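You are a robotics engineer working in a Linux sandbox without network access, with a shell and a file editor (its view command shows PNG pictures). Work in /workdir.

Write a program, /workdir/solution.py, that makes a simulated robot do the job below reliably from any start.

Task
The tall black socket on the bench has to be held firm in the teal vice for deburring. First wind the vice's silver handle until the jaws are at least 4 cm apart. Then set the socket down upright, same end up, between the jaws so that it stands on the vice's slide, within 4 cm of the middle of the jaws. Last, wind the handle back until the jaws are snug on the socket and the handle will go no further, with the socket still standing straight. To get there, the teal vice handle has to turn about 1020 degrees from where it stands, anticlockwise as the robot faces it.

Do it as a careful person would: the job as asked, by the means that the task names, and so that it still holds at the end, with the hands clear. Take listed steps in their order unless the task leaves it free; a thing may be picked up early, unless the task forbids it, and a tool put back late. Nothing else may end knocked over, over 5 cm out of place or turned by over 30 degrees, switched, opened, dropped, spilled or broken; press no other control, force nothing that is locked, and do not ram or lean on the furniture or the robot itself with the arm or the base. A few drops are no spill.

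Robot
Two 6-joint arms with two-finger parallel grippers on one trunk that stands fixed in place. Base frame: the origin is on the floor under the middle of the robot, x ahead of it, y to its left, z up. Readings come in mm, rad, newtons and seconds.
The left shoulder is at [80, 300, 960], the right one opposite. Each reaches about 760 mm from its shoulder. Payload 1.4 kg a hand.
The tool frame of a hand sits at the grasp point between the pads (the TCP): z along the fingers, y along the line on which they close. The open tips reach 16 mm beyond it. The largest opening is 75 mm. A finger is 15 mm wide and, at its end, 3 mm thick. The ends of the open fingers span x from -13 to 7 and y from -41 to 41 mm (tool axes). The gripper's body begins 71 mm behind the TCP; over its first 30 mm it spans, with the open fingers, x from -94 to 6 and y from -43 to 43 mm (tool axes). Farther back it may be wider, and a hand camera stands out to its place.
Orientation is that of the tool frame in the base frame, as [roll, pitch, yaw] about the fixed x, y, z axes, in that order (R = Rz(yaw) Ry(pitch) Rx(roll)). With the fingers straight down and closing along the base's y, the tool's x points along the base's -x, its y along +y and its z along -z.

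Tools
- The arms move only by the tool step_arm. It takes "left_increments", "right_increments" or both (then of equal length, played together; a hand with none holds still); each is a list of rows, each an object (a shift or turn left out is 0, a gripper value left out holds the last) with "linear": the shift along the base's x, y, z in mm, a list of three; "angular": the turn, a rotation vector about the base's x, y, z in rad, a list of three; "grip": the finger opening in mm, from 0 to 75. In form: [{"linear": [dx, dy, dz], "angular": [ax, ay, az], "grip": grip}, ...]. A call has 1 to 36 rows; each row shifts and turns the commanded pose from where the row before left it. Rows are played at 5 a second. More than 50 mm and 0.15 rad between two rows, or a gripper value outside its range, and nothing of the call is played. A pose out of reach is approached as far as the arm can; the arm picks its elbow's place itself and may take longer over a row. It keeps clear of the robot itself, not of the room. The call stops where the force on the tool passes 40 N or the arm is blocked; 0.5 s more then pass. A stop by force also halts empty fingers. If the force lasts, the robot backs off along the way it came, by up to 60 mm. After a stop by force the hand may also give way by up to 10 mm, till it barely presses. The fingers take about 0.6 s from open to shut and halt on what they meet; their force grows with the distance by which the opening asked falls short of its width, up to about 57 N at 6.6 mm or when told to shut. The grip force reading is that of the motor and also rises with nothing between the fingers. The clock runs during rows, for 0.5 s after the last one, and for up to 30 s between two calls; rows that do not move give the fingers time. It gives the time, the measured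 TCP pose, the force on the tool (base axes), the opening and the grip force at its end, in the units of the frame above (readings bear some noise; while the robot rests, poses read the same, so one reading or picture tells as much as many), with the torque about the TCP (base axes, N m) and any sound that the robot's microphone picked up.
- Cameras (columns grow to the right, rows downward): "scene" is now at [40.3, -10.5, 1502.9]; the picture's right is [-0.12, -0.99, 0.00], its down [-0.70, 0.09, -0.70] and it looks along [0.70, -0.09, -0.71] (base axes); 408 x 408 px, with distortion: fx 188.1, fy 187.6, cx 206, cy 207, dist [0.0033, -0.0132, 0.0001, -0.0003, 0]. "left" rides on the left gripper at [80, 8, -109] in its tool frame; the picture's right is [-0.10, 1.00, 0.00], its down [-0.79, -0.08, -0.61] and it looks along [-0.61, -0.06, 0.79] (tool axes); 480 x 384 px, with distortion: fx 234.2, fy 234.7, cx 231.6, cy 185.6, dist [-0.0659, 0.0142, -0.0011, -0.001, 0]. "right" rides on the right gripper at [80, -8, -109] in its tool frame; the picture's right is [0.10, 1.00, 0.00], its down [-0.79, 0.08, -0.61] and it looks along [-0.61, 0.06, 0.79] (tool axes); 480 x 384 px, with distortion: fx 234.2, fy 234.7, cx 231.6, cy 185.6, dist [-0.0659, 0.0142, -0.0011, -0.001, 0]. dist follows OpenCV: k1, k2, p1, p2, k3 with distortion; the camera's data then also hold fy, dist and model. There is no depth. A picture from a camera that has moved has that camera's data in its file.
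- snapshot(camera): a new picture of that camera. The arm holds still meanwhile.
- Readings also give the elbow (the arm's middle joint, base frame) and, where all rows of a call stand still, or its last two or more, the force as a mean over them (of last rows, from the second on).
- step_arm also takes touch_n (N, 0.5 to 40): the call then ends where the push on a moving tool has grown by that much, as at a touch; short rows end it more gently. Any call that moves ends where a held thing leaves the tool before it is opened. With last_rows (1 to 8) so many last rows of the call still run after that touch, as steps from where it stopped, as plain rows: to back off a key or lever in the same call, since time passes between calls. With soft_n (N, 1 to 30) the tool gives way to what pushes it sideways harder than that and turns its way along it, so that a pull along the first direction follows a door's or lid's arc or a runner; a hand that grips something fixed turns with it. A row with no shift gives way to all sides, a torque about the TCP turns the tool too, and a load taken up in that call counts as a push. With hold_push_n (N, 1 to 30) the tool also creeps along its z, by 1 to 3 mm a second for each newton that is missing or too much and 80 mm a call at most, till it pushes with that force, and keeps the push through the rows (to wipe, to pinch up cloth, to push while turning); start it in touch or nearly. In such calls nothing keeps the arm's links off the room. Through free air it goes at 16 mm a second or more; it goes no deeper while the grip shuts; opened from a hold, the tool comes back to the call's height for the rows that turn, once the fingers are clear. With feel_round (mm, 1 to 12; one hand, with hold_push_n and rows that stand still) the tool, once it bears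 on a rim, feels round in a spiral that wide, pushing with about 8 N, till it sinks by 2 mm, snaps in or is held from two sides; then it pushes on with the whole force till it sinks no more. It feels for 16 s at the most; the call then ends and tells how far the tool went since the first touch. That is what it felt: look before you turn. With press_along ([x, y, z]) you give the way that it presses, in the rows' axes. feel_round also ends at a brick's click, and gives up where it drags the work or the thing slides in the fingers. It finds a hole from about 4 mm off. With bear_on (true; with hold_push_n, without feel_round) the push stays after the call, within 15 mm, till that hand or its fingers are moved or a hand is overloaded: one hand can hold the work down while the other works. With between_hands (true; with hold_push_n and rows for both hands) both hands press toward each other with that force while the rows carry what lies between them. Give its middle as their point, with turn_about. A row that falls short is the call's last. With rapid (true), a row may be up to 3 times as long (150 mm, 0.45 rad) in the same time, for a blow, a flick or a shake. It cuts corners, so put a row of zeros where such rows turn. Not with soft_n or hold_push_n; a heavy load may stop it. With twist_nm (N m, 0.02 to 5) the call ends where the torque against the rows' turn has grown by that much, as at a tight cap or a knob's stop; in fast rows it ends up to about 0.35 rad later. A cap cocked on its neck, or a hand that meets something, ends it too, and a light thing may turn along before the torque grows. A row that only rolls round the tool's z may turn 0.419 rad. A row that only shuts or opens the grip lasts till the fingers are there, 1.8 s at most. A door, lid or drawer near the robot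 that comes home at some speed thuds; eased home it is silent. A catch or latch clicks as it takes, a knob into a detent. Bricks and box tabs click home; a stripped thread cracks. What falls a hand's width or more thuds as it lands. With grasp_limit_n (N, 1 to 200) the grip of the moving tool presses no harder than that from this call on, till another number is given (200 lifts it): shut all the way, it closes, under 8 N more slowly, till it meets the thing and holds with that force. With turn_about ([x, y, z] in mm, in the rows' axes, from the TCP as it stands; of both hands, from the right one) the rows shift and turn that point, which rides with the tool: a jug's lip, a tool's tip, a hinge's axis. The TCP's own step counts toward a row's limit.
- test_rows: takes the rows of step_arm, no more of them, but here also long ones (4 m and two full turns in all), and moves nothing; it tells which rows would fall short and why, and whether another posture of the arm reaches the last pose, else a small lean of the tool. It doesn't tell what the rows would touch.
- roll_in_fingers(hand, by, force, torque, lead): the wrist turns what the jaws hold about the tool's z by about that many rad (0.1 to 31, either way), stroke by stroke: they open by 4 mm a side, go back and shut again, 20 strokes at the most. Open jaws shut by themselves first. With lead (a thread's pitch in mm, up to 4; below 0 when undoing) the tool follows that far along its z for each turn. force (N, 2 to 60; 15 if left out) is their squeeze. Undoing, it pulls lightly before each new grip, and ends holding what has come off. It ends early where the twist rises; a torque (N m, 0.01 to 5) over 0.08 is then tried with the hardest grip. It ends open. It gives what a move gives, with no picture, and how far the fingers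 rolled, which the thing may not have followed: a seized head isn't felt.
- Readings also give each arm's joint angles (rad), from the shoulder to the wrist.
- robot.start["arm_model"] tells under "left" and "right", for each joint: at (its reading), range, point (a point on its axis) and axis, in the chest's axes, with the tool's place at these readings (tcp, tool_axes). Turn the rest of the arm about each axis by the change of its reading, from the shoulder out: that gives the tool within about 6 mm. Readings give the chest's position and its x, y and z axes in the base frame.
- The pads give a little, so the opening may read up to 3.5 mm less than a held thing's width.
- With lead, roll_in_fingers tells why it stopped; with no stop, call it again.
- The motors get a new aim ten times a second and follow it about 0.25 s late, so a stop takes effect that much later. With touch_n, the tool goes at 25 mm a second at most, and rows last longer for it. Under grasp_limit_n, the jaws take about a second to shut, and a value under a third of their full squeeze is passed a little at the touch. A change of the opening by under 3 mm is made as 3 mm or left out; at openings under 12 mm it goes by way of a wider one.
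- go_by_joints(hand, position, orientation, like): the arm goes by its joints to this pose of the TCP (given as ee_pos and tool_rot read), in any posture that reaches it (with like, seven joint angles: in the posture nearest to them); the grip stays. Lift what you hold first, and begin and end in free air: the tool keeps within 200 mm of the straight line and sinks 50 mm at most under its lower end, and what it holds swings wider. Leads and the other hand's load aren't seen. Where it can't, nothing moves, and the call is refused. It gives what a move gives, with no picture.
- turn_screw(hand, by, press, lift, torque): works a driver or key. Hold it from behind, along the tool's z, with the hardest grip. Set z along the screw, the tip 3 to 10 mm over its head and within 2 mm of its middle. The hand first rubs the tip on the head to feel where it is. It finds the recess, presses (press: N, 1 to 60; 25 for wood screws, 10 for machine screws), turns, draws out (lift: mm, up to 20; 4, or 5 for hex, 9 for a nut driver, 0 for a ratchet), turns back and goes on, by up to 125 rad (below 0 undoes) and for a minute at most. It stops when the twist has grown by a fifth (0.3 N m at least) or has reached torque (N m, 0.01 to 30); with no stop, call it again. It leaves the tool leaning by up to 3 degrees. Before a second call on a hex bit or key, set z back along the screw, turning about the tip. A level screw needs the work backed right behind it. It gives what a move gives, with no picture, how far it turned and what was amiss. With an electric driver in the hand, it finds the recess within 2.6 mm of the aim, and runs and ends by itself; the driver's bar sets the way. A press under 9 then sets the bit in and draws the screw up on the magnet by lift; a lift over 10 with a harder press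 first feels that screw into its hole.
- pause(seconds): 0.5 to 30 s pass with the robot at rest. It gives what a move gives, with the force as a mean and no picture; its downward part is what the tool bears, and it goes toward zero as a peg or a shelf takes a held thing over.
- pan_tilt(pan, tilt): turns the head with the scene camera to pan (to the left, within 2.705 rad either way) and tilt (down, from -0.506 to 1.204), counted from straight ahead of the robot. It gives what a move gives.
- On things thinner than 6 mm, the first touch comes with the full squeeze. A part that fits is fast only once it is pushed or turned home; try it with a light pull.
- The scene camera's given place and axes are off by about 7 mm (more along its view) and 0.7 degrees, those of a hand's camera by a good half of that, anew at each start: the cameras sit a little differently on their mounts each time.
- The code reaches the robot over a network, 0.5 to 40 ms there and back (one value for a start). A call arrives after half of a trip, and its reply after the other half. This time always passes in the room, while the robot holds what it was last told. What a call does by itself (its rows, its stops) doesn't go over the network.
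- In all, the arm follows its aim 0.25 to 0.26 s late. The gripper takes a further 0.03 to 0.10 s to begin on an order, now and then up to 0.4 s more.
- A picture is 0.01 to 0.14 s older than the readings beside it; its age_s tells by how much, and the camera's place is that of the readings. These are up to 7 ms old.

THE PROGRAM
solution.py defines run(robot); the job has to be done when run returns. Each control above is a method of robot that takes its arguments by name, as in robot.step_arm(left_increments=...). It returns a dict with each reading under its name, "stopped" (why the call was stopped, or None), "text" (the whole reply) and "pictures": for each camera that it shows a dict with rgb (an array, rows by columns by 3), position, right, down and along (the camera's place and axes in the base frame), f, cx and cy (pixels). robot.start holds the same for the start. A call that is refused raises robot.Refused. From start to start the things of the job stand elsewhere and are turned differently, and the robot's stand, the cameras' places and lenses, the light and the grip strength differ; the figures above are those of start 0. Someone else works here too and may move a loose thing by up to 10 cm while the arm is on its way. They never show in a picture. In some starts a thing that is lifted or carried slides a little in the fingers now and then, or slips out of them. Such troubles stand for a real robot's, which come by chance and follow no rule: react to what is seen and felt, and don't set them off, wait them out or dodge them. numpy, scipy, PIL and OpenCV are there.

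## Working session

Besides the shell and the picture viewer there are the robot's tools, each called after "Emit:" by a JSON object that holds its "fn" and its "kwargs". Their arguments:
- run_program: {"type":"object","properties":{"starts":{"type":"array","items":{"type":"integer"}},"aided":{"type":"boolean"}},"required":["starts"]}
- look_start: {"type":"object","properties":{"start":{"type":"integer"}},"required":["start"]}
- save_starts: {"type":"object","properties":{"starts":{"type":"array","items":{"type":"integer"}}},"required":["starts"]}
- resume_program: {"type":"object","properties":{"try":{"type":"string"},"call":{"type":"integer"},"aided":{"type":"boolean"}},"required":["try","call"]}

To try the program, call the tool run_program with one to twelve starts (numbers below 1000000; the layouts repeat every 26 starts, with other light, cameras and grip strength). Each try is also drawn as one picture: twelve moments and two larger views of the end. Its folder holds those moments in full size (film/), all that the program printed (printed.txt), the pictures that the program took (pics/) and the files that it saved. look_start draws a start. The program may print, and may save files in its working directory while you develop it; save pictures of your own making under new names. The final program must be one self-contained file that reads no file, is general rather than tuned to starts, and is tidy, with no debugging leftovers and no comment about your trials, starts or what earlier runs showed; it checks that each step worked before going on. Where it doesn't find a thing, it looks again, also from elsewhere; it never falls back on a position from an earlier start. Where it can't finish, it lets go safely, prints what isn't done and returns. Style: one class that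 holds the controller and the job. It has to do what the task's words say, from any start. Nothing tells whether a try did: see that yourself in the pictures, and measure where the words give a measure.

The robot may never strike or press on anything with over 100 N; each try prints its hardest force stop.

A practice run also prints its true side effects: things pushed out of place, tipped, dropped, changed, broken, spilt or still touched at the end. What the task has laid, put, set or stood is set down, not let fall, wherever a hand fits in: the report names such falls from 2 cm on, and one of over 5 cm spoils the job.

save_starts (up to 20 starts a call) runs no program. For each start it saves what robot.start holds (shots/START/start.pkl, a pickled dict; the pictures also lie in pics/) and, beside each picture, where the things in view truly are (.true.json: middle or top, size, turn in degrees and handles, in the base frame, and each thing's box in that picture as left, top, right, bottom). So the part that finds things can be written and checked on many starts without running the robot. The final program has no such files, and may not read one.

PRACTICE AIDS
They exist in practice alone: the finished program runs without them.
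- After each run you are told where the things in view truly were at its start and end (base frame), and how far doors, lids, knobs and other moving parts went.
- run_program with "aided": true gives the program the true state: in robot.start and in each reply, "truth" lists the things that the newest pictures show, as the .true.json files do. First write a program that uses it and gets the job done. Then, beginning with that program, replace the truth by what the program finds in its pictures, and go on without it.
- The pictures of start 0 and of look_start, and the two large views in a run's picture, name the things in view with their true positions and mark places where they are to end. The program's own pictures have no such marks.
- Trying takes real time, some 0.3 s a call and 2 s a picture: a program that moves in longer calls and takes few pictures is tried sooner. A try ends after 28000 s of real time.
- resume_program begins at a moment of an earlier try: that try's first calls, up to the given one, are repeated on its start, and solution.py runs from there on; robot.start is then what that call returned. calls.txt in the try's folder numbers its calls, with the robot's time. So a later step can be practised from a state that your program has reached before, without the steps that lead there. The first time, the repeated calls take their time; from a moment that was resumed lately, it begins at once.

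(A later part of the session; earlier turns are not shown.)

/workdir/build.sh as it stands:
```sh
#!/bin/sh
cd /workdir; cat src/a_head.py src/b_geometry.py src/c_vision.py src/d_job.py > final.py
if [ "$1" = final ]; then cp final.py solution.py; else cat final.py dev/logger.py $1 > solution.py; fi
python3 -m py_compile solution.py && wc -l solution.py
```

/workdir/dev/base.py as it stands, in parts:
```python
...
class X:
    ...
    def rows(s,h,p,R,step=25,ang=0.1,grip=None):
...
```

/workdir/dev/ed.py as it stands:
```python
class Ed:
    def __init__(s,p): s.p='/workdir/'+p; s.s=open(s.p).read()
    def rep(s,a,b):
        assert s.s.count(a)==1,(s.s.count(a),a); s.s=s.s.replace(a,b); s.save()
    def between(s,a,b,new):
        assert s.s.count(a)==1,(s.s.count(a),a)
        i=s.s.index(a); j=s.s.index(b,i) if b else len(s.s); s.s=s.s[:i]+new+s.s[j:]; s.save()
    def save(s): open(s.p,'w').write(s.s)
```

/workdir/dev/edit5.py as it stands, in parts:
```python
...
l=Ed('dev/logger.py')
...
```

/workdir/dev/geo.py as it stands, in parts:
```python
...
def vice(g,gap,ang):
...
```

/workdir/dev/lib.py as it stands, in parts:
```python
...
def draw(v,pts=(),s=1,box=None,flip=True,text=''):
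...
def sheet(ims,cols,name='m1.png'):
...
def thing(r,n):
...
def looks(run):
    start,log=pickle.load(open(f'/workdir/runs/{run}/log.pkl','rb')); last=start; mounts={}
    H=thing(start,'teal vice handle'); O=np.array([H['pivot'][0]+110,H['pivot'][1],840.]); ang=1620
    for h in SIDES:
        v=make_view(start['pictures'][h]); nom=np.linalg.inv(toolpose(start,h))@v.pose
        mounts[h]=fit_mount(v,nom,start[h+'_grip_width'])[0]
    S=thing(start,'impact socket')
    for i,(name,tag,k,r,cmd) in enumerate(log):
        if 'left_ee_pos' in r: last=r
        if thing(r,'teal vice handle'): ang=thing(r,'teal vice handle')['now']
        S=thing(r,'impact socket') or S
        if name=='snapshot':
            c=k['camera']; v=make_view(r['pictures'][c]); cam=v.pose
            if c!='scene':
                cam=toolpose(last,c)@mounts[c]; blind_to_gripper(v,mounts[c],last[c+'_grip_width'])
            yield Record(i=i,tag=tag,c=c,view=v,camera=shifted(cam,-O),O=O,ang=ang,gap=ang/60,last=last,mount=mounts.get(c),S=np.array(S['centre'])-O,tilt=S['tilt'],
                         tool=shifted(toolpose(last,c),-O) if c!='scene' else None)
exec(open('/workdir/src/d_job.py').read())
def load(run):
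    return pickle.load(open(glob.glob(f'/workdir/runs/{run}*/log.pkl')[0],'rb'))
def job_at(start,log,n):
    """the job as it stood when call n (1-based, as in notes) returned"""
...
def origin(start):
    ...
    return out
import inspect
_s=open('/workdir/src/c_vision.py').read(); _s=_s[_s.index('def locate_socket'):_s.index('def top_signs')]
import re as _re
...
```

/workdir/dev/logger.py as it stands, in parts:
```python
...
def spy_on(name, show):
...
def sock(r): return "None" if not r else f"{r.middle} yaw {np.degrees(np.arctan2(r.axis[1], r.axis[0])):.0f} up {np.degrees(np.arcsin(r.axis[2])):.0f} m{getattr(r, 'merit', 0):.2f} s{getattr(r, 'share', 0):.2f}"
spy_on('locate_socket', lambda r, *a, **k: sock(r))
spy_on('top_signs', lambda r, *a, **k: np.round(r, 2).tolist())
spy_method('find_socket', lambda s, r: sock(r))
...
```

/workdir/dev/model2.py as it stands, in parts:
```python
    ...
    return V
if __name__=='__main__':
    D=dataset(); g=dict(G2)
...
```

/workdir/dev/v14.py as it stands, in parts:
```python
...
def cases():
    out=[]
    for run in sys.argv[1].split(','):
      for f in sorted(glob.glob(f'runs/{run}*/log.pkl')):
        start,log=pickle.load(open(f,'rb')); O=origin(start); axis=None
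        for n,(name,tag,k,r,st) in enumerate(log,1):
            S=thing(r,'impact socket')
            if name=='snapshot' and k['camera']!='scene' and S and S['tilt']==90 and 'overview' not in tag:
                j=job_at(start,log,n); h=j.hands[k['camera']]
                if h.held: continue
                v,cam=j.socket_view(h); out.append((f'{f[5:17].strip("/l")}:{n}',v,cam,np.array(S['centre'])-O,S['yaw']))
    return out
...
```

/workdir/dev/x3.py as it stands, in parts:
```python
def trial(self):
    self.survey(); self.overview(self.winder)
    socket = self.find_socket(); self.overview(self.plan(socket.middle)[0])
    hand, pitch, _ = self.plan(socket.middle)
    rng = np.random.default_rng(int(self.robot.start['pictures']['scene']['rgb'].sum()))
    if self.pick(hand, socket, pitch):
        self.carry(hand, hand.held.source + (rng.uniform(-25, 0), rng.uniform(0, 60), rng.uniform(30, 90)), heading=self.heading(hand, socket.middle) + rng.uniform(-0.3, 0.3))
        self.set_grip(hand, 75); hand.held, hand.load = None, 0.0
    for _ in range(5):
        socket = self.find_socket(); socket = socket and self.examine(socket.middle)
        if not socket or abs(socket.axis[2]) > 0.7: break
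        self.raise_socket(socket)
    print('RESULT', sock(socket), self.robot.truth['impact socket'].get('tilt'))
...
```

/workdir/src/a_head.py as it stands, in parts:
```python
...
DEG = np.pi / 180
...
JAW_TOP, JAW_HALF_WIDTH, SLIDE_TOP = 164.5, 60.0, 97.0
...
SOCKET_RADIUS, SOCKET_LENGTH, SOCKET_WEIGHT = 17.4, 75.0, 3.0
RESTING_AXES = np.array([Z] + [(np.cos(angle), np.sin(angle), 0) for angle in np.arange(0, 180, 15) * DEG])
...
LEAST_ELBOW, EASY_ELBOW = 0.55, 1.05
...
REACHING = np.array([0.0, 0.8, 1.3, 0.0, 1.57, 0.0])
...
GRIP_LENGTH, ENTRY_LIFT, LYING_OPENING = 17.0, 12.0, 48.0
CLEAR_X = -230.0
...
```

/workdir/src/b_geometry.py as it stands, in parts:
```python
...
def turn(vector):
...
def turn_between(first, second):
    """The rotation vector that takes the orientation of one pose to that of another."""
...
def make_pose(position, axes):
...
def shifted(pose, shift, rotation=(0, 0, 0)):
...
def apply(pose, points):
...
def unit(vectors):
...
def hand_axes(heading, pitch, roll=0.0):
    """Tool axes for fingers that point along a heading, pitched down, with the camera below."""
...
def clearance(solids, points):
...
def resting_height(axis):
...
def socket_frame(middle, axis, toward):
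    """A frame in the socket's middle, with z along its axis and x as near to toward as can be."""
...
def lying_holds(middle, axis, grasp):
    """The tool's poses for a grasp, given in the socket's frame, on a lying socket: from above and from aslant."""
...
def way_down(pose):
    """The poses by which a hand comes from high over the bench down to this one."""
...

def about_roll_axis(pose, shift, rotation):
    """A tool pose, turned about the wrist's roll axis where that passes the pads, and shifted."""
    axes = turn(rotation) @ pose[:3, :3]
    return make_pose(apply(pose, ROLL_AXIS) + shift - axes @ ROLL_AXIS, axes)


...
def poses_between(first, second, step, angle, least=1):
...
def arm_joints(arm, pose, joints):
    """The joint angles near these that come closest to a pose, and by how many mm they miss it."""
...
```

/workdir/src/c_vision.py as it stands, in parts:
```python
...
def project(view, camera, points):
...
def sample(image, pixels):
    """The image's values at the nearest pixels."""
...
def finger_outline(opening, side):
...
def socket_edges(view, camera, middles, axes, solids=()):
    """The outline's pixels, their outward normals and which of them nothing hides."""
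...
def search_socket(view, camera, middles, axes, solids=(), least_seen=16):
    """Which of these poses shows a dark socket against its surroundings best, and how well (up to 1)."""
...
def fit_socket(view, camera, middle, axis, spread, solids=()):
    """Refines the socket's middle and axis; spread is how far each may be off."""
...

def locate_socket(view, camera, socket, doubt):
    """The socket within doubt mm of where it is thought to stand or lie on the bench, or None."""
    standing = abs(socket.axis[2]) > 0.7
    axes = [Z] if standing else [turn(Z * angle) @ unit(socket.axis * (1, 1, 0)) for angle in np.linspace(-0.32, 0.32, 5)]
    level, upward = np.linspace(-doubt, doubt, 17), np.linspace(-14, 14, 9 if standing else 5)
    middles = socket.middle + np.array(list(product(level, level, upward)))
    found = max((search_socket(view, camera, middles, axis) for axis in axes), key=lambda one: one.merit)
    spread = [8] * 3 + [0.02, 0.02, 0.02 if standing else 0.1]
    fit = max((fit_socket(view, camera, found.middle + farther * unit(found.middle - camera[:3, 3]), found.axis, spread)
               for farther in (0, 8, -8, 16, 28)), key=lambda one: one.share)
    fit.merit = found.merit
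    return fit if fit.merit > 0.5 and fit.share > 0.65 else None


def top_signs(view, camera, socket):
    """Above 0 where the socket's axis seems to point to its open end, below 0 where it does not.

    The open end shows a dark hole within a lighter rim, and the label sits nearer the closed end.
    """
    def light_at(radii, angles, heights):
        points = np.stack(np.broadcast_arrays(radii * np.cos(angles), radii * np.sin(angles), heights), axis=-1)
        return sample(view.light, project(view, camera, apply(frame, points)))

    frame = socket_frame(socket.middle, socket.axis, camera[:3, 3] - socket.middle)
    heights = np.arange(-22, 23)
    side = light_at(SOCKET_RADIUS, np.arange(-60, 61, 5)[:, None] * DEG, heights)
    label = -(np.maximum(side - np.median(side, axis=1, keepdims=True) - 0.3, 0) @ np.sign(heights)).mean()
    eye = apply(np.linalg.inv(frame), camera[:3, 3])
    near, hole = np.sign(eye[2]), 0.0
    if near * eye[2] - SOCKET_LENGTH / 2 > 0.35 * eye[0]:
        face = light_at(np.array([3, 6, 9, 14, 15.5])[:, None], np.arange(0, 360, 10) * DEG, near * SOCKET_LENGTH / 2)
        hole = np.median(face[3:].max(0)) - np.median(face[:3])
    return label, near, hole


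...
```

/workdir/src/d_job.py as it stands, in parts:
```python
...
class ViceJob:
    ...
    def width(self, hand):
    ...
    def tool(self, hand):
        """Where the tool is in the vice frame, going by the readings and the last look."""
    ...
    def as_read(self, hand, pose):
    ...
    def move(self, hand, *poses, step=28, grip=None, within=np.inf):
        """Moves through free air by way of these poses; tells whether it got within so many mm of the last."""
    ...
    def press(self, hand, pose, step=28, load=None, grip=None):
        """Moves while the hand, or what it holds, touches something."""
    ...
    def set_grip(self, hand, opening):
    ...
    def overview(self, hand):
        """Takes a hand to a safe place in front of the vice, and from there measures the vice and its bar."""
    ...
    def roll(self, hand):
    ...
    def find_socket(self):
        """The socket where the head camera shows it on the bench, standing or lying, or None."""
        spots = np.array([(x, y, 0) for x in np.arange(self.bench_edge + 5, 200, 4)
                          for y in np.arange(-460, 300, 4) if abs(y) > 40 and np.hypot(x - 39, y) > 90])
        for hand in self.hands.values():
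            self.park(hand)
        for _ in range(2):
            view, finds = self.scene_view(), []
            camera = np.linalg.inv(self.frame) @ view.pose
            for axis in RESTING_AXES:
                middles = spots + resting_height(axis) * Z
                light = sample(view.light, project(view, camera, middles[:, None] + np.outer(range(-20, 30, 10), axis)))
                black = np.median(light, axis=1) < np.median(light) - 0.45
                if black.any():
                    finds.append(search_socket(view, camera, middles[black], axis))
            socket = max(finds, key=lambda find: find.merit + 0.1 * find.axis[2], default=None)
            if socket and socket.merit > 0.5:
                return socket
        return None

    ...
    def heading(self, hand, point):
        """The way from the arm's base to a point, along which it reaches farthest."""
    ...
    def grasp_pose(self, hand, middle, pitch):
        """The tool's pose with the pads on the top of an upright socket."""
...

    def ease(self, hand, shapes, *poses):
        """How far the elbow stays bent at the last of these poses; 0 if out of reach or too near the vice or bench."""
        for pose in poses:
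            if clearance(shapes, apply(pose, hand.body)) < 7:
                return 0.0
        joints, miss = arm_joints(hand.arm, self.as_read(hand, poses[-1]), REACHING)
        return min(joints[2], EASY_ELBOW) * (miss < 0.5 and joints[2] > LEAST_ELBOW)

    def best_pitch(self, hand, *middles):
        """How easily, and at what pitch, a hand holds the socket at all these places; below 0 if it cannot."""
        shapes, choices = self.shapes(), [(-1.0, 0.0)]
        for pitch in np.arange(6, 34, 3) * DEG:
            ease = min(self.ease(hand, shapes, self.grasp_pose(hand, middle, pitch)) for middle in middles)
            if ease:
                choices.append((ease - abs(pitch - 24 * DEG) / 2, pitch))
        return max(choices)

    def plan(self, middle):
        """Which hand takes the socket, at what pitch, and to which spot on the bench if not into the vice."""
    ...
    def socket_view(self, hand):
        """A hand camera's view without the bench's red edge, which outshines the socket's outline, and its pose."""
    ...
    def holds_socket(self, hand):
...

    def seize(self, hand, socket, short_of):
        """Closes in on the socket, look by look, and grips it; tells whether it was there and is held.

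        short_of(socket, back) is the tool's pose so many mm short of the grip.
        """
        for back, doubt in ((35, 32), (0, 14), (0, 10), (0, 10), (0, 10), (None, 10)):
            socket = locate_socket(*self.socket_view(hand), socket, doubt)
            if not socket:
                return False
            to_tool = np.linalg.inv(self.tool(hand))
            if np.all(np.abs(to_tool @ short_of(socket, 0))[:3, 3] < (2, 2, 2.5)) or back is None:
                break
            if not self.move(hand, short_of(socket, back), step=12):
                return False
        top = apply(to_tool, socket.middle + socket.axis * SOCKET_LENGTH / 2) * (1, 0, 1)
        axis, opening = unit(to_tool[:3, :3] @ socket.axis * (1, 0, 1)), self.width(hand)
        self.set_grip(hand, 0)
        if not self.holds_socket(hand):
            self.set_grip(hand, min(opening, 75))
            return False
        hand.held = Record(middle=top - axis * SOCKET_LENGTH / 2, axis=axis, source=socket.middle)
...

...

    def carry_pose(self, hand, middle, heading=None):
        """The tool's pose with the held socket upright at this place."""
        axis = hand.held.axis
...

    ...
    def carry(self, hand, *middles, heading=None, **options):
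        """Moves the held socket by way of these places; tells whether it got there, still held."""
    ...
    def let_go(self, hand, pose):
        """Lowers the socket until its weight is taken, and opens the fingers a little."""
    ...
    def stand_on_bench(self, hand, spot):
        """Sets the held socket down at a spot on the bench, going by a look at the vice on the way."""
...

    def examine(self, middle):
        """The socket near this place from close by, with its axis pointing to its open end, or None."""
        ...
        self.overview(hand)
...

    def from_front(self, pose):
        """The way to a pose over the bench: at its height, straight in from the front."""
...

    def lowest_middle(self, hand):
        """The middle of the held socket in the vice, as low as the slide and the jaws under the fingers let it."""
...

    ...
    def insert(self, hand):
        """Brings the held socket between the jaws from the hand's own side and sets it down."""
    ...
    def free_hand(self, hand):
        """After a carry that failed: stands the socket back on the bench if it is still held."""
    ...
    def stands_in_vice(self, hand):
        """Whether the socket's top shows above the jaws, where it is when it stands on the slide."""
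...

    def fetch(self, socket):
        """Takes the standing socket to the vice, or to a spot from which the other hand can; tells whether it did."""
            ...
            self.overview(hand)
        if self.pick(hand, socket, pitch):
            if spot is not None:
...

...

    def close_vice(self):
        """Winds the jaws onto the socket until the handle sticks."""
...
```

View /workdir/m2.png

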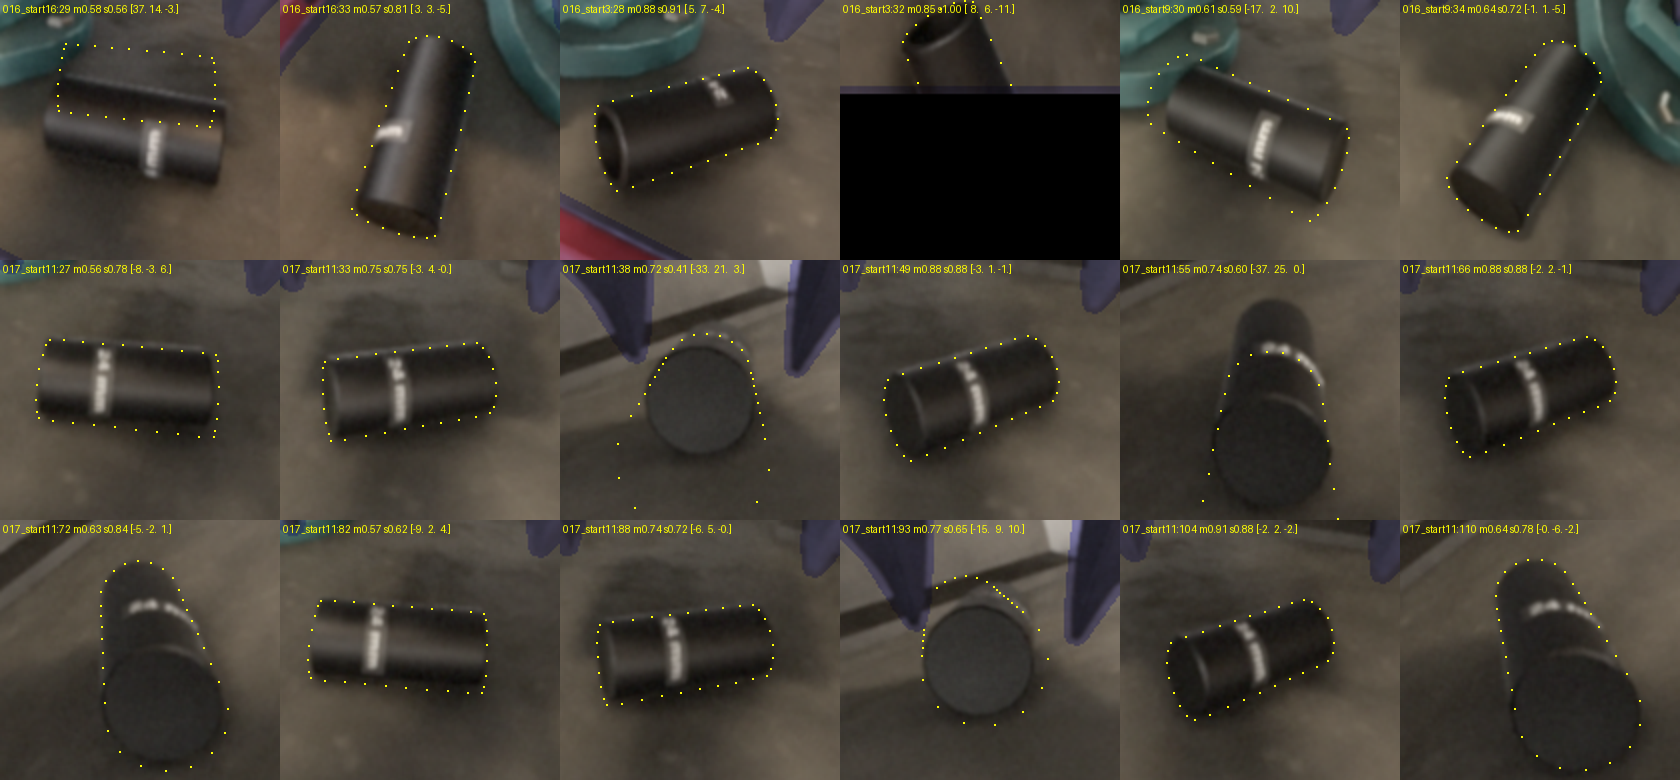

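```bash
cd /workdir && cat > dev/v15.py <<'E'
from lib import *
def cases(runs):
    out=[]
    for run in runs.split(','):
      for f in sorted(glob.glob(f'runs/{run}*/log.pkl')):
        start,log=pickle.load(open(f,'rb')); O=origin(start); axis=None
        for n,(name,tag,k,r,st) in enumerate(log,1):
            S=thing(r,'impact socket')
            if name=='snapshot' and k['camera']!='scene' and S and S['tilt']==90 and 'overview' not in tag:
                j=job_at(start,log,n); h=j.hands[k['camera']]
                if h.held: continue
                v,cam=j.socket_view(h); out.append((f'{f[5:17].strip("/l")}:{n}',v,cam,np.array(S['centre'])-O,S['yaw']))
    return out
def sharp_edges(view):
    detail = cv2.GaussianBlur(view.light, (0, 0), 0.6) - cv2.GaussianBlur(view.light, (0, 0), 3)
    slope = np.dstack(np.gradient(detail)[::-1])
    ways = np.array([(np.cos(angle), np.sin(angle)) for angle in np.arange(8) * np.pi / 8])
    across, along = np.abs(slope @ ways.T), np.abs(slope @ ways[:, ::-1].T.astype(float) * 1) 
    along = np.roll(across, 4, axis=2)
    return np.clip((across - along) / SH, 0, 1).astype(np.float32)
SH=0.035
def find_lying(view, camera, middle, axis, doubt, swing):
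    random, sharp = np.random.default_rng(0), sharp_edges(view)
    spread = np.array([doubt, doubt, 10, swing])
    trials = random.uniform(-1, 1, (8000, 4)) * spread
    for reach, scatter in ((7, 3.0), (5, 2.0), (3, 1.0), (3, 0.5), (1, 0.0)):
        yaws = np.arctan2(axis[1], axis[0]) + trials[:, 3]
        middles, axes = middle + trials[:, :3], np.c_[np.cos(yaws), np.sin(yaws), 0 * yaws]
        pixels, normals, seen = socket_edges(view, camera, middles, axes)
        ways = np.round(np.arctan2(normals[..., 1], normals[..., 0]) * 8 / np.pi).astype(int) % 8
        marks = np.take_along_axis(sample(cv2.dilate(sharp, np.ones((reach, reach))), pixels), ways[..., None], -1)[..., 0]
        merits = (marks * seen).sum(1) / np.maximum(seen.sum(1), 20) - 0.03 * ((trials / spread) ** 2)[:, 2]
        best = np.argsort(-merits)[:60]
        trials = np.repeat(trials[best], 50, axis=0) + random.normal(size=(3000, 4)) * scatter * (1, 1, 1, 0.03)
    return Record(middle=middles[best[0]], axis=axes[best[0]], merit=merits[best[0]])
if __name__=='__main__':
  C=cases(sys.argv[1]); ims=[]; rng=np.random.default_rng(1)
  for name,v,cam,m,yaw in C[::int(sys.argv[2])]:
    ax=RESTING_AXES[1]; t=time.time()
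    best=find_lying(v,cam,m+rng.uniform(-8,8,3)*(1,1,0),ax,24,np.pi/2); dt=time.time()-t
    px,nr,seen=socket_edges(v,cam,best.middle,best.axis); c=project(v,cam,m).astype(int)
    ims.append(draw(v,[(px[seen],'yellow')],s=2,box=(c[0]-70,c[1]-65,c[0]+70,c[1]+65),text=f'{name} m{best.merit:.2f} {(best.middle-m).round()} {np.degrees(np.arctan2(best.axis[1],best.axis[0])):.0f}'))
  print(len(C),dt); sheet(ims,6)
E
python3 dev/v15.py 016,017_start11 2
```

```text
36 0.18340396881103516
```

View /workdir/m1.png

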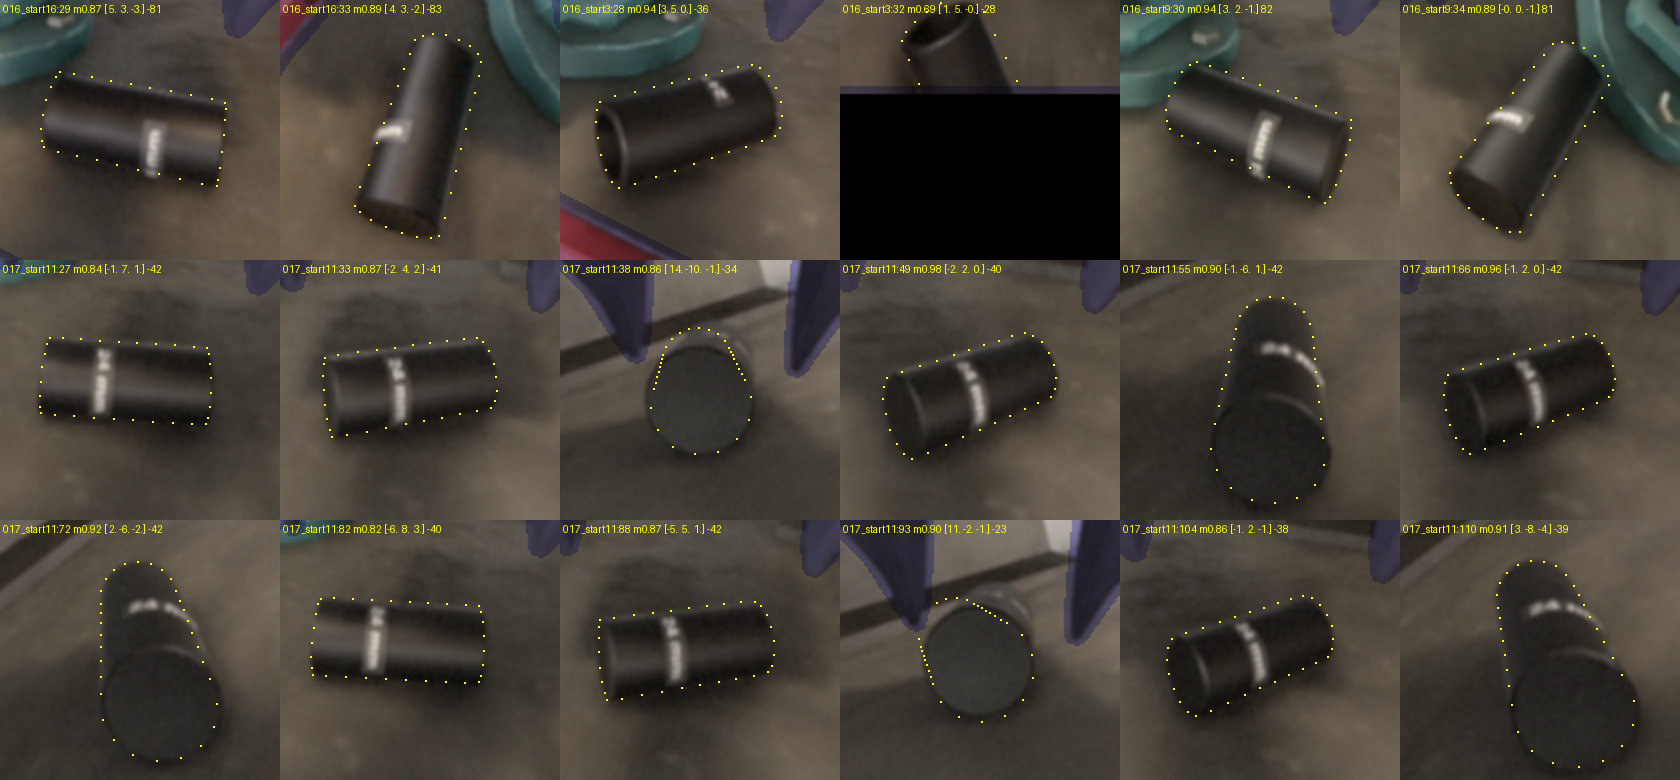

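```bash
cd /workdir && cat > dev/edit7.py <<'E'
from ed import Ed
v=Ed('src/c_vision.py')
v.between('def locate_socket(','def top_signs(','''def sharp_edges(view):
    """For each of 8 directions, how clearly a sharp edge, not a soft shadow's, crosses it at each pixel (0 to 1)."""
    detail = cv2.GaussianBlur(view.light, (0, 0), 0.6) - cv2.GaussianBlur(view.light, (0, 0), 3)
    angles = np.arange(8) * np.pi / 8
    across = np.abs(np.dstack(np.gradient(detail)) @ np.array([np.sin(angles), np.cos(angles)]))
    return np.clip((across - np.roll(across, 4, axis=2)) / 0.035, 0, 1).astype(np.float32)


def trace_socket(view, camera, middle, axis, doubt, swing):
    """The socket's pose whose outline runs best along sharp edges, up to doubt mm and swing rad off this one."""
    random, sharp, spread = np.random.default_rng(0), sharp_edges(view), np.array([doubt, doubt, 12, swing])
    trials = random.uniform(-1, 1, (8000, 4)) * spread
    for reach, scatter in ((7, 3.0), (5, 2.0), (3, 1.0), (3, 0.5), (1, 0.0)):
        middles, axes = middle + trials[:, :3], Rotation.from_rotvec(np.outer(trials[:, 3], Z)).apply(axis)
        pixels, normals, seen = socket_edges(view, camera, middles, axes)
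        ways = np.round(np.arctan2(normals[..., 1:], normals[..., :1]) * 8 / np.pi).astype(int) % 8
        marks = np.take_along_axis(sample(cv2.dilate(sharp, np.ones((reach, reach))), pixels), ways, -1)[..., 0]
        merits = (marks * seen).sum(1) / np.maximum(seen.sum(1), 18)
        best = np.argsort(((trials / spread) ** 2).sum(1) / 50 - merits)[:60]
        trials = np.repeat(trials[best], 50, axis=0) + random.normal(size=(3000, 4)) * scatter * (1, 1, 1, 0.03)
    return Record(middle=middles[best[0]], axis=axes[best[0]], merit=merits[best[0]])


def locate_socket(view, camera, socket, doubt):
    """The socket within doubt mm of where it is thought to stand or lie on the bench, or None."""
    level, upward = np.linspace(-doubt, doubt, 17), np.linspace(-14, 14, 9)
    found = search_socket(view, camera, socket.middle + np.array(list(product(level, level, upward))), Z)
    fit = max((fit_socket(view, camera, found.middle + farther * unit(found.middle - camera[:3, 3]), Z, [8] * 3 + [0.02] * 3)
               for farther in (0, 8, -8, 16, 28)), key=lambda one: one.share)
    fit.merit = found.merit
    return fit if fit.merit > 0.5 and fit.share > 0.65 else None


''')
E
cd dev && python3 edit7.py && cd .. && cat > dev/v16.py <<'E'
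from lib import *
rng=np.random.default_rng(0); rows=[]
for f in sorted(glob.glob('runs/01[34]*/log.pkl'))[int(sys.argv[1])::2]:
    start,log=pickle.load(open(f,'rb')); O=origin(start); k0=0
    for n,(name,tag,k,r,st) in enumerate(log,1):
        S=thing(r,'impact socket')
        if name=='snapshot' and 'look_at_socket' in tag and S:
            first='look_at_socket' not in log[n-3][1]
            j=job_at(start,log,n); h=j.hands[k['camera']]; v,cam=j.socket_view(h); m=np.array(S['centre'])-O; doubt=32 if first else 12
            a=locate_raw(v,cam,Record(middle=m,axis=Z),doubt); p=a.middle+rng.uniform(-1,1,3)*(doubt*.6,doubt*.6,5)
            b=trace_socket(v,cam,p,Z,doubt,0.1); c=fit_socket(v,cam,b.middle,Z,[8]*3+[.02]*3)
            e=trace_socket(v,cam,m+(0,-70,0),Z,doubt,0.1); l=trace_socket(v,cam,m-20*Z,X,doubt,1.6)
            rows.append((first,a.merit,a.share,b.merit,c.share,np.linalg.norm(b.middle-a.middle),np.linalg.norm(c.middle-a.middle),e.merit,l.merit))
            if rows[-1][6]>3 or b.merit<.65 or e.merit>.55: print(f[5:17],n,np.round(rows[-1],2),a.middle-m,c.middle-m)
R=np.array(rows,float); print(len(R)); print('min',R.min(0),'\nmean',R.mean(0),'\nmax',R.max(0))
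E
(python3 dev/v16.py 0 > /tmp/a.txt & python3 dev/v16.py 1 > /tmp/b.txt; wait; cat /tmp/a.txt /tmp/b.txt | cut -c1-150 | tail -40)
```

```text
013_start26/ 112 [1.   0.85 0.94 0.9  0.91 3.63 0.74 0.79 0.89] [ 7.53 -0.28  3.48] [ 8.16 -0.65  3.48]
013_start26/ 116 [0.   0.93 0.96 1.   0.96 5.75 0.23 0.67 0.72] [ 6.73 -3.15  6.2 ] [ 6.88 -3.26  6.33]
013_start29/ 90 [1.   0.87 1.   0.96 1.   0.48 0.13 0.64 0.79] [ 3.57 -2.47  1.56] [ 3.44 -2.5   1.58]
013_start29/ 94 [0.   0.84 0.97 0.97 0.97 1.77 0.02 0.56 0.9 ] [ 3.64 -0.23  3.06] [ 3.65 -0.22  3.07]
013_start31/ 89 [1.   0.8  0.94 0.92 0.94 3.23 0.03 0.8  0.69] [ 1.89 -4.73  1.82] [ 1.88 -4.72  1.84]
013_start36/ 89 [1.   0.78 0.91 0.94 0.91 1.5  0.08 0.68 0.87] [ 2.78 -6.14  3.17] [ 2.71 -6.16  3.17]
013_start36/ 93 [0.   0.82 0.97 0.98 0.97 1.07 0.01 0.57 0.9 ] [ 2.07 -6.97  2.9 ] [ 2.06 -6.97  2.9 ]
013_start38/ 89 [ 1.    0.66  0.84  0.85  0.81 10.46  0.16  0.72  0.74] [ 1.6  -3.33  5.29] [ 1.7  -3.45  5.28]
013_start38/ 93 [0.   0.76 0.94 0.98 0.94 2.42 0.01 0.79 0.9 ] [ 4.2  -0.08  6.84] [ 4.19 -0.07  6.84]
013_start38/ 95 [0.   0.86 0.94 0.99 0.94 2.01 0.02 0.78 0.9 ] [4.81 1.32 6.67] [4.83 1.31 6.68]
014_start27/ 111 [ 1.    0.85  0.78  0.85  0.59 11.71  7.16  0.68  0.86] [ 9.12 -1.96  2.21] [2.89 1.29 3.56]
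014_start27/ 115 [0.   0.88 0.94 0.94 0.94 3.63 0.01 0.66 0.95] [10.9   4.36  4.51] [10.91  4.36  4.51]
014_start27/ 117 [0.   0.83 0.94 0.97 0.94 3.48 0.01 0.62 0.93] [10.99  5.15  5.15] [10.98  5.16  5.16]
014_start27/ 119 [0.   0.84 0.94 0.94 0.94 5.52 0.02 0.57 0.95] [10.93  5.28  5.46] [10.95  5.27  5.46]
014_start34/ 89 [1.   0.87 1.   1.   1.   2.71 0.01 0.73 0.99] [ 6.11  1.98 -1.36] [ 6.11  1.98 -1.35]
014_start39/ 89 [1.   0.81 0.91 0.91 0.91 4.66 0.15 0.81 0.76] [ 2.32 -6.85  4.86] [ 2.43 -6.94  4.83]
014_start39/ 104 [1.   0.73 0.94 0.96 0.94 4.9  0.19 0.78 0.71] [ 2.12 -6.31  4.02] [ 2.27 -6.42  3.99]
014_start41/ 89 [ 1.    0.75  0.94  0.93  0.56 13.15 22.55  0.77  0.74] [ -3.6  -10.69  10.19] [-19.58   3.96  16.4 ]
014_start43/ 89 [1.   0.86 0.94 0.96 0.94 3.56 0.13 0.59 0.75] [ 1.4  -0.56  0.25] [ 1.52 -0.53  0.22]
014_start45/ 89 [1.   0.87 1.   0.96 1.   5.44 0.01 0.69 0.99] [ 3.83 -2.6   3.16] [ 3.82 -2.6   3.16]
014_start45/ 93 [0.   0.93 0.97 0.98 0.97 1.89 0.01 0.6  0.88] [ 3.88 -1.47  4.42] [ 3.89 -1.47  4.43]
46
min [0.   0.66 0.72 0.85 0.56 0.42 0.   0.39 0.65] 
mean [0.3  0.86 0.92 0.95 0.9  3.83 0.8  0.57 0.84] 
max [ 1.    0.96  1.    1.    1.   13.15 22.55  0.81  0.99]
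013_start28/ 90 [1.   0.81 0.94 1.   0.94 3.49 0.13 0.56 0.81] [ 2.89  1.05 -0.26] [ 3.01  1.1  -0.28]
013_start28/ 94 [0.   0.95 1.   1.   0.97 2.92 0.04 0.65 0.85] [3.6  0.9  0.65] [3.56 0.89 0.66]
013_start30/ 91 [ 1.    0.84  1.    0.96  1.   11.7   0.32  0.69  0.97] [-1.01 -6.05  1.86] [-0.7  -5.99  1.86]
013_start32/ 89 [1.   0.89 1.   0.96 1.   2.06 0.07 0.69 0.97] [ 5.35 -0.12  0.18] [ 5.28 -0.13  0.18]
013_start32/ 93 [0.   0.96 0.97 1.   0.97 2.15 0.01 0.61 0.89] [ 5.16 -0.52  1.05] [ 5.15 -0.52  1.05]
013_start37/ 91 [0.   0.8  0.88 0.91 0.88 0.6  0.04 0.55 0.63] [7.69 6.44 2.91] [7.72 6.42 2.9 ]
013_start37/ 93 [0.   0.94 0.97 0.99 0.97 1.13 0.01 0.8  0.9 ] [8.21 6.15 3.99] [8.22 6.15 4.  ]
013_start49/ 89 [1.   0.76 0.84 0.97 0.81 2.46 0.43 0.62 0.75] [ 4.64 -2.   -0.32] [ 4.23 -2.05 -0.22]
013_start49/ 95 [0.   0.94 0.91 0.97 0.91 2.47 0.07 0.6  0.91] [2.38 2.12 2.07] [2.3  2.11 2.07]
014_start35/ 90 [1.   0.87 1.   0.93 0.97 9.28 0.81 0.58 0.7 ] [ 5.34 -3.66  2.16] [ 4.55 -3.83  2.21]
014_start42/ 90 [1.   0.88 0.97 0.95 0.94 7.23 0.56 0.6  0.77] [ 6.46 -3.91  0.99] [ 5.91 -4.01  1.04]
40
min [0.   0.76 0.69 0.91 0.69 0.5  0.   0.26 0.6 ] 
mean [0.28 0.9  0.95 0.97 0.94 3.56 0.12 0.5  0.84] 
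max [ 1.    0.97  1.    1.    1.   13.63  0.81  0.8   1.  ]
```

```bash
cd /workdir && cat > dev/edit8.py <<'E'
from ed import Ed
v=Ed('src/c_vision.py')
v.rep('''        trials = np.repeat(trials[best], 50, axis=0) + random.normal(size=(3000, 4)) * scatter * (1, 1, 1, 0.03)
''','''        steps = random.normal(size=(3000, 4)) * scatter * (1, 1, 1, 0.03)
        trials = np.clip(np.repeat(trials[best], 50, axis=0) + steps, -spread, spread)
''')
v.between('def locate_socket(','def top_signs(','''def locate_socket(view, camera, middle, doubt):
    """The standing socket within doubt mm of this place, or None."""
    level, upward = np.linspace(-doubt, doubt, 17), np.linspace(-14, 14, 9)
    found = search_socket(view, camera, middle + np.array(list(product(level, level, upward))), Z)
    ray = unit(found.middle - camera[:3, 3])
    fit = max((fit_socket(view, camera, found.middle + farther * ray, Z, [8] * 3 + [0.02] * 3)
               for farther in (0, 8, -8, 16, 28)), key=lambda one: one.share)
    return fit if found.merit > 0.5 and fit.share > 0.65 else None


''')
d=Ed('src/d_job.py')
d.rep('socket.merit > 0.5:','socket.merit > 0.6:')
d.between('    def seize(','    def carry_pose(','''    def grip_socket(self, hand, socket):
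        """Shuts the fingers on the socket and takes up its weight; tells whether it is held."""
        to_tool, opening = np.linalg.inv(self.tool(hand)), min(self.width(hand), 75)
        top = apply(to_tool, socket.middle + socket.axis * SOCKET_LENGTH / 2) * (1, 0, 1)
        axis = unit(to_tool[:3, :3] @ socket.axis * (1, 0, 1))
        self.set_grip(hand, 0)
        if not self.holds_socket(hand):
            self.set_grip(hand, opening)
            return False
        hand.held = Record(middle=top - axis * SOCKET_LENGTH / 2, axis=axis, source=socket.middle)
        return self.press(hand, self.tool(hand), load=SOCKET_WEIGHT)

    def pick(self, hand, middle, pitch):
        """Closes in on the standing socket, look by look, grips it and lifts it; tells whether it is held."""
        def short_of(back):
            pose = self.grasp_pose(hand, middle, pitch)
            return shifted(pose, back * (0.3 * Z - turn(Z * self.heading(hand, middle)) @ X))

        self.move(hand, short_of((middle[0] - CLEAR_X) / np.cos(self.heading(hand, middle))), short_of(85), grip=75)
        for back, doubt in ((35, 32), (0, 14), (0, 10), (0, 10), (0, 10), (None, 10)):
            socket = locate_socket(*self.socket_view(hand), middle, doubt)
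            if not socket:
                return False
            middle = socket.middle
            miss = turn(-Z * self.heading(hand, middle)) @ (short_of(0) - self.tool(hand))[:3, 3]
            if np.all(np.abs(miss) < (2.5, 2, 2)) or back is None:
                break
            if not self.move(hand, short_of(back), step=12):
                return False
        return self.grip_socket(hand, socket) and self.carry(hand, middle + 25 * Z, step=8)

''')
d.between('    def ease(','    def best_pitch(','''    def ease(self, hand, shapes, poses, opening=None):
        """How far the elbow stays bent at the last of these poses; 0 if out of reach or too near the vice or bench.

        Where their opening is given, the fingers too have to keep off the vice.
        """
        for pose in poses:
            if clearance(shapes, apply(pose, hand.body)) < 7:
                return 0.0
            if opening and any(clearance(shapes[:-1], apply(pose, finger_outline(opening, side))) < 4
                               for side in (1, -1)):
                return 0.0
        joints, miss = arm_joints(hand.arm, self.as_read(hand, poses[-1]), REACHING)
        return min(joints[2], EASY_ELBOW) * (miss < 0.5 and joints[2] > LEAST_ELBOW)

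''')
d.rep('self.ease(hand, shapes, self.grasp_pose(hand, middle, pitch))','self.ease(hand, shapes, [self.grasp_pose(hand, middle, pitch)])')
d.between('    def examine(','    def lowest_middle(','')
d.rep('''    def fetch(self''','''    # ------------------------------------------------------------ a socket that has fallen over

    def examine(self, middle):
        """The socket near this place, seen closely from several sides, with its axis toward its open end; or None."""
        hand = self.hands["left" if middle[1] > 0 else "right"]
        self.overview(hand)
        shapes, looks = self.shapes(), []
        for bearing in (5, 45, 25):
            axes = hand_axes(-hand.sign * bearing * DEG, 55 * DEG)
            poses = [make_pose((*middle[:2], 115) - back * axes[:, 2] * (1, 1, 0), axes) for back in (100, 150, 200)]
            pose = next((pose for pose in poses if self.ease(hand, shapes, poses_between(from_front(pose), pose, 20, 1), 90)), None)
            if pose is not None and self.move(hand, *[from_front(pose)] * (not looks), pose, grip=75):
                view, camera = self.socket_view(hand)
                looks.append([Record(view=view, camera=camera, **vars(trace_socket(
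                    view, camera, np.r_[middle[:2], resting_height(axis)], axis, 35, 2.0))) for axis in (Z, X)])
        self.move(hand, from_front(self.tool(hand)))
        if not looks:
            return None
        looks = max(zip(*looks), key=lambda seen: sum(look.merit + 0.05 * look.axis[2] for look in seen))
        socket, signs = max(looks, key=lambda look: look.merit), 0.0
        for look in looks:
            label, near, hole = top_signs(look.view, look.camera, look)
            signs += round(look.axis @ socket.axis) * (np.clip(label, -2, 2) + (hole != 0) * near * np.clip((hole - 0.15) / 0.1, -1, 1))
        socket.axis = socket.axis * np.sign(signs)
        return socket if socket.merit > 0.75 else None

    def plan_raising(self, middle, top):
        """A hold on the lying socket, and the tool's pose for putting it down in that hold.

        The socket is stood up where that can be done; if not, it is laid down where it is easier to take.
        """
        def standing(hold):
            for aside in (-190, -165, -140) if hold.stands else ():
                spot = np.array([self.bench_edge + 45, aside, SOCKET_LENGTH / 2])
                yield socket_frame(spot, Z, turn(Z * self.heading(hold.hand, spot)) @ X) @ hold.grasp

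        def lying(hold, askew, spot):
            for bearing in (90 - askew, 90 + askew, askew - 90, -90 - askew):
                way = turn(Z * (self.heading(hold.hand, spot) + bearing * DEG)) @ X
                yield from lying_holds(spot, way, hold.grasp)

        shapes, holds = self.shapes(), []
        for hand, end, along, lean in product(self.hands.values(), (1, -1), (-20, 0, 20), (-42, -30, -15, 8, 20, 33)):
            grasp = make_pose((-8, 0, along), hand_axes(0, lean * DEG))
            for rank, pose in enumerate(lying_holds(middle, end * top, grasp)):
                ease = self.ease(hand, shapes, way_down(pose), LYING_OPENING)
                if ease:
                    holds.append(Record(hand=hand, grasp=grasp, take=pose, stands=end > 0 and lean > 0 and along >= 0,
                                        ease=ease - rank / 50 - abs(along) / 500 - abs(lean) / 500))
        holds.sort(key=lambda hold: -hold.ease)
        spots = [np.array([self.bench_edge + 45, -200, SOCKET_RADIUS]), middle]
        for goal in [None, *product((0, 25, 50, 75), spots)]:
            for hold in holds[:24] if goal else holds:
                puts = [(self.ease(hold.hand, shapes, way_down(pose), LYING_OPENING), pose)
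                        for pose in (lying(hold, *goal) if goal else standing(hold))
                        if np.linalg.norm(turn_between(hold.take, pose)) < 135 * DEG]
                ease, put = max(puts, key=lambda choice: choice[0], default=(0, None))
                if ease:
                    return hold, put, goal
        raise RuntimeError("the socket has fallen over where it cannot be reached")

    def raise_socket(self, socket):
        """Takes the lying socket and stands it up, or else lays it down where that is easier."""
        socket.middle[2] = SOCKET_RADIUS
        hold, put, _ = self.plan_raising(socket.middle, socket.axis)
        hand, take = hold.hand, hold.take
        grasp = np.linalg.inv(socket_frame(socket.middle, socket.axis, -Z)) @ take
        if hand.parked:
            self.overview(hand)
        high = way_down(take)[0]
        arrived = self.move(hand, from_front(high), high, shifted(high, -45 * Z), grip=LYING_OPENING)
        for back, doubt in ((35, 20), (0, 6)):
            socket = trace_socket(*self.socket_view(hand), socket.middle, socket.axis, doubt, doubt / 80)
            take = socket_frame(socket.middle, socket.axis, -Z) @ grasp
            arrived = arrived and socket.merit > 0.6 and self.move(hand, shifted(take, -back * take[:3, 2]), step=10)
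        if arrived and self.grip_socket(hand, socket):
            way = way_down(take)[1::-1]
            if take[1, 3] * put[1, 3] < 0:
                way += [make_pose((-60, np.sign(pose[1, 3]) * 110, JAW_TOP + 75), put[:3, :3]) for pose in (take, put)]
            self.move(hand, *way, way_down(put)[0], shifted(put, 12 * Z), step=18)
            if self.holds_socket(hand):
                self.let_go(hand, shifted(put, -3 * Z))
        hand.held, hand.load = None, 0.0
        high, near, _ = way_down(self.tool(hand))
        self.move(hand, near, high, from_front(high), step=15)

    # ------------------------------------------------------------ the steps

    def fetch(self''')
d.between('    def fetch(','    def close_vice(','''    def fetch(self, middle):
        """Takes the standing socket into the vice or, if it has to change hands, nearer; tells how that ended."""
        self.overview(self.plan(middle)[0])
        hand, pitch, spot = self.plan(middle)
        if hand.parked:
            self.overview(hand)
        if not self.pick(hand, middle, pitch) and not hand.held:
            return "missed"
        if self.holds_socket(hand):
            if spot is not None:
                self.stand_on_bench(hand, spot)
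            elif self.insert(hand) and self.stands_in_vice(hand):
                return "in the vice"
        if hand.held:
            self.free_hand(hand)
        if hand.held:
            raise RuntimeError("the socket could not be set down")
        return "moved"

    def load_vice(self):
        """Brings the socket into the vice, looking for it anew whenever it is not where it was meant to be."""
        outcome = None
        for _ in range(12):
            socket = self.find_socket()
            if socket and (outcome in ("missed", "raised") or socket.axis[2] < 0.7):
                socket = self.examine(socket.middle)
            if not socket:
                self.overview(self.winder)
                if self.stands_in_vice(self.winder):
                    return
                raise RuntimeError("the socket is nowhere to be seen")
            if socket.axis[2] < -0.7:
                raise RuntimeError("the socket stands on its open end")
            if socket.axis[2] < 0.7:
                self.raise_socket(socket)
                outcome = "raised"
            else:
                outcome = self.fetch(np.r_[socket.middle[:2], SOCKET_LENGTH / 2])
            if outcome == "in the vice":
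                return
        raise RuntimeError("the socket could not be brought into the vice")

''')
g=Ed('src/b_geometry.py')
g.rep('''def about_roll_axis(''','''def from_front(pose):
    """The pose, straight in front of this one, that is clear of the vice and the bench."""
    return shifted(pose, X * min(CLEAR_X - pose[0, 3], 0))


def about_roll_axis(''')
l=Ed('dev/logger.py')
l.rep("spy_on('top_signs'","spy_on('trace_socket', lambda r, *a, **k: sock(r))\nspy_on('top_signs'")
x=Ed('dev/x3.py')
x.rep('self.pick(hand, socket, pitch)','self.pick(hand, socket.middle, pitch)')
x.rep('''        self.carry(hand, hand.held.source + (rng.uniform(-25, 0), rng.uniform(0, 60), rng.uniform(30, 90)), heading=self.heading(hand, socket.middle) + rng.uniform(-0.3, 0.3))
        self.set_grip(hand, 75); hand.held, hand.load = None, 0.0
''','''        self.carry(hand, hand.held.source + (rng.uniform(-5, 5), rng.uniform(0, 50), rng.uniform(45, 90)), heading=self.heading(hand, socket.middle) + rng.uniform(-0.3, 0.3))
        self.set_grip(hand, 75); hand.held, hand.load = None, 0.0
''')
E
cd dev && python3 edit8.py && cd .. && python3 - <<'E'
s=open('/workdir/dev/lib.py').read(); open('/workdir/dev/lib.py','w').write(s[:s.index('import inspect')])
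E
./build.sh dev/x3.py
```

```text
1354 solution.py
```

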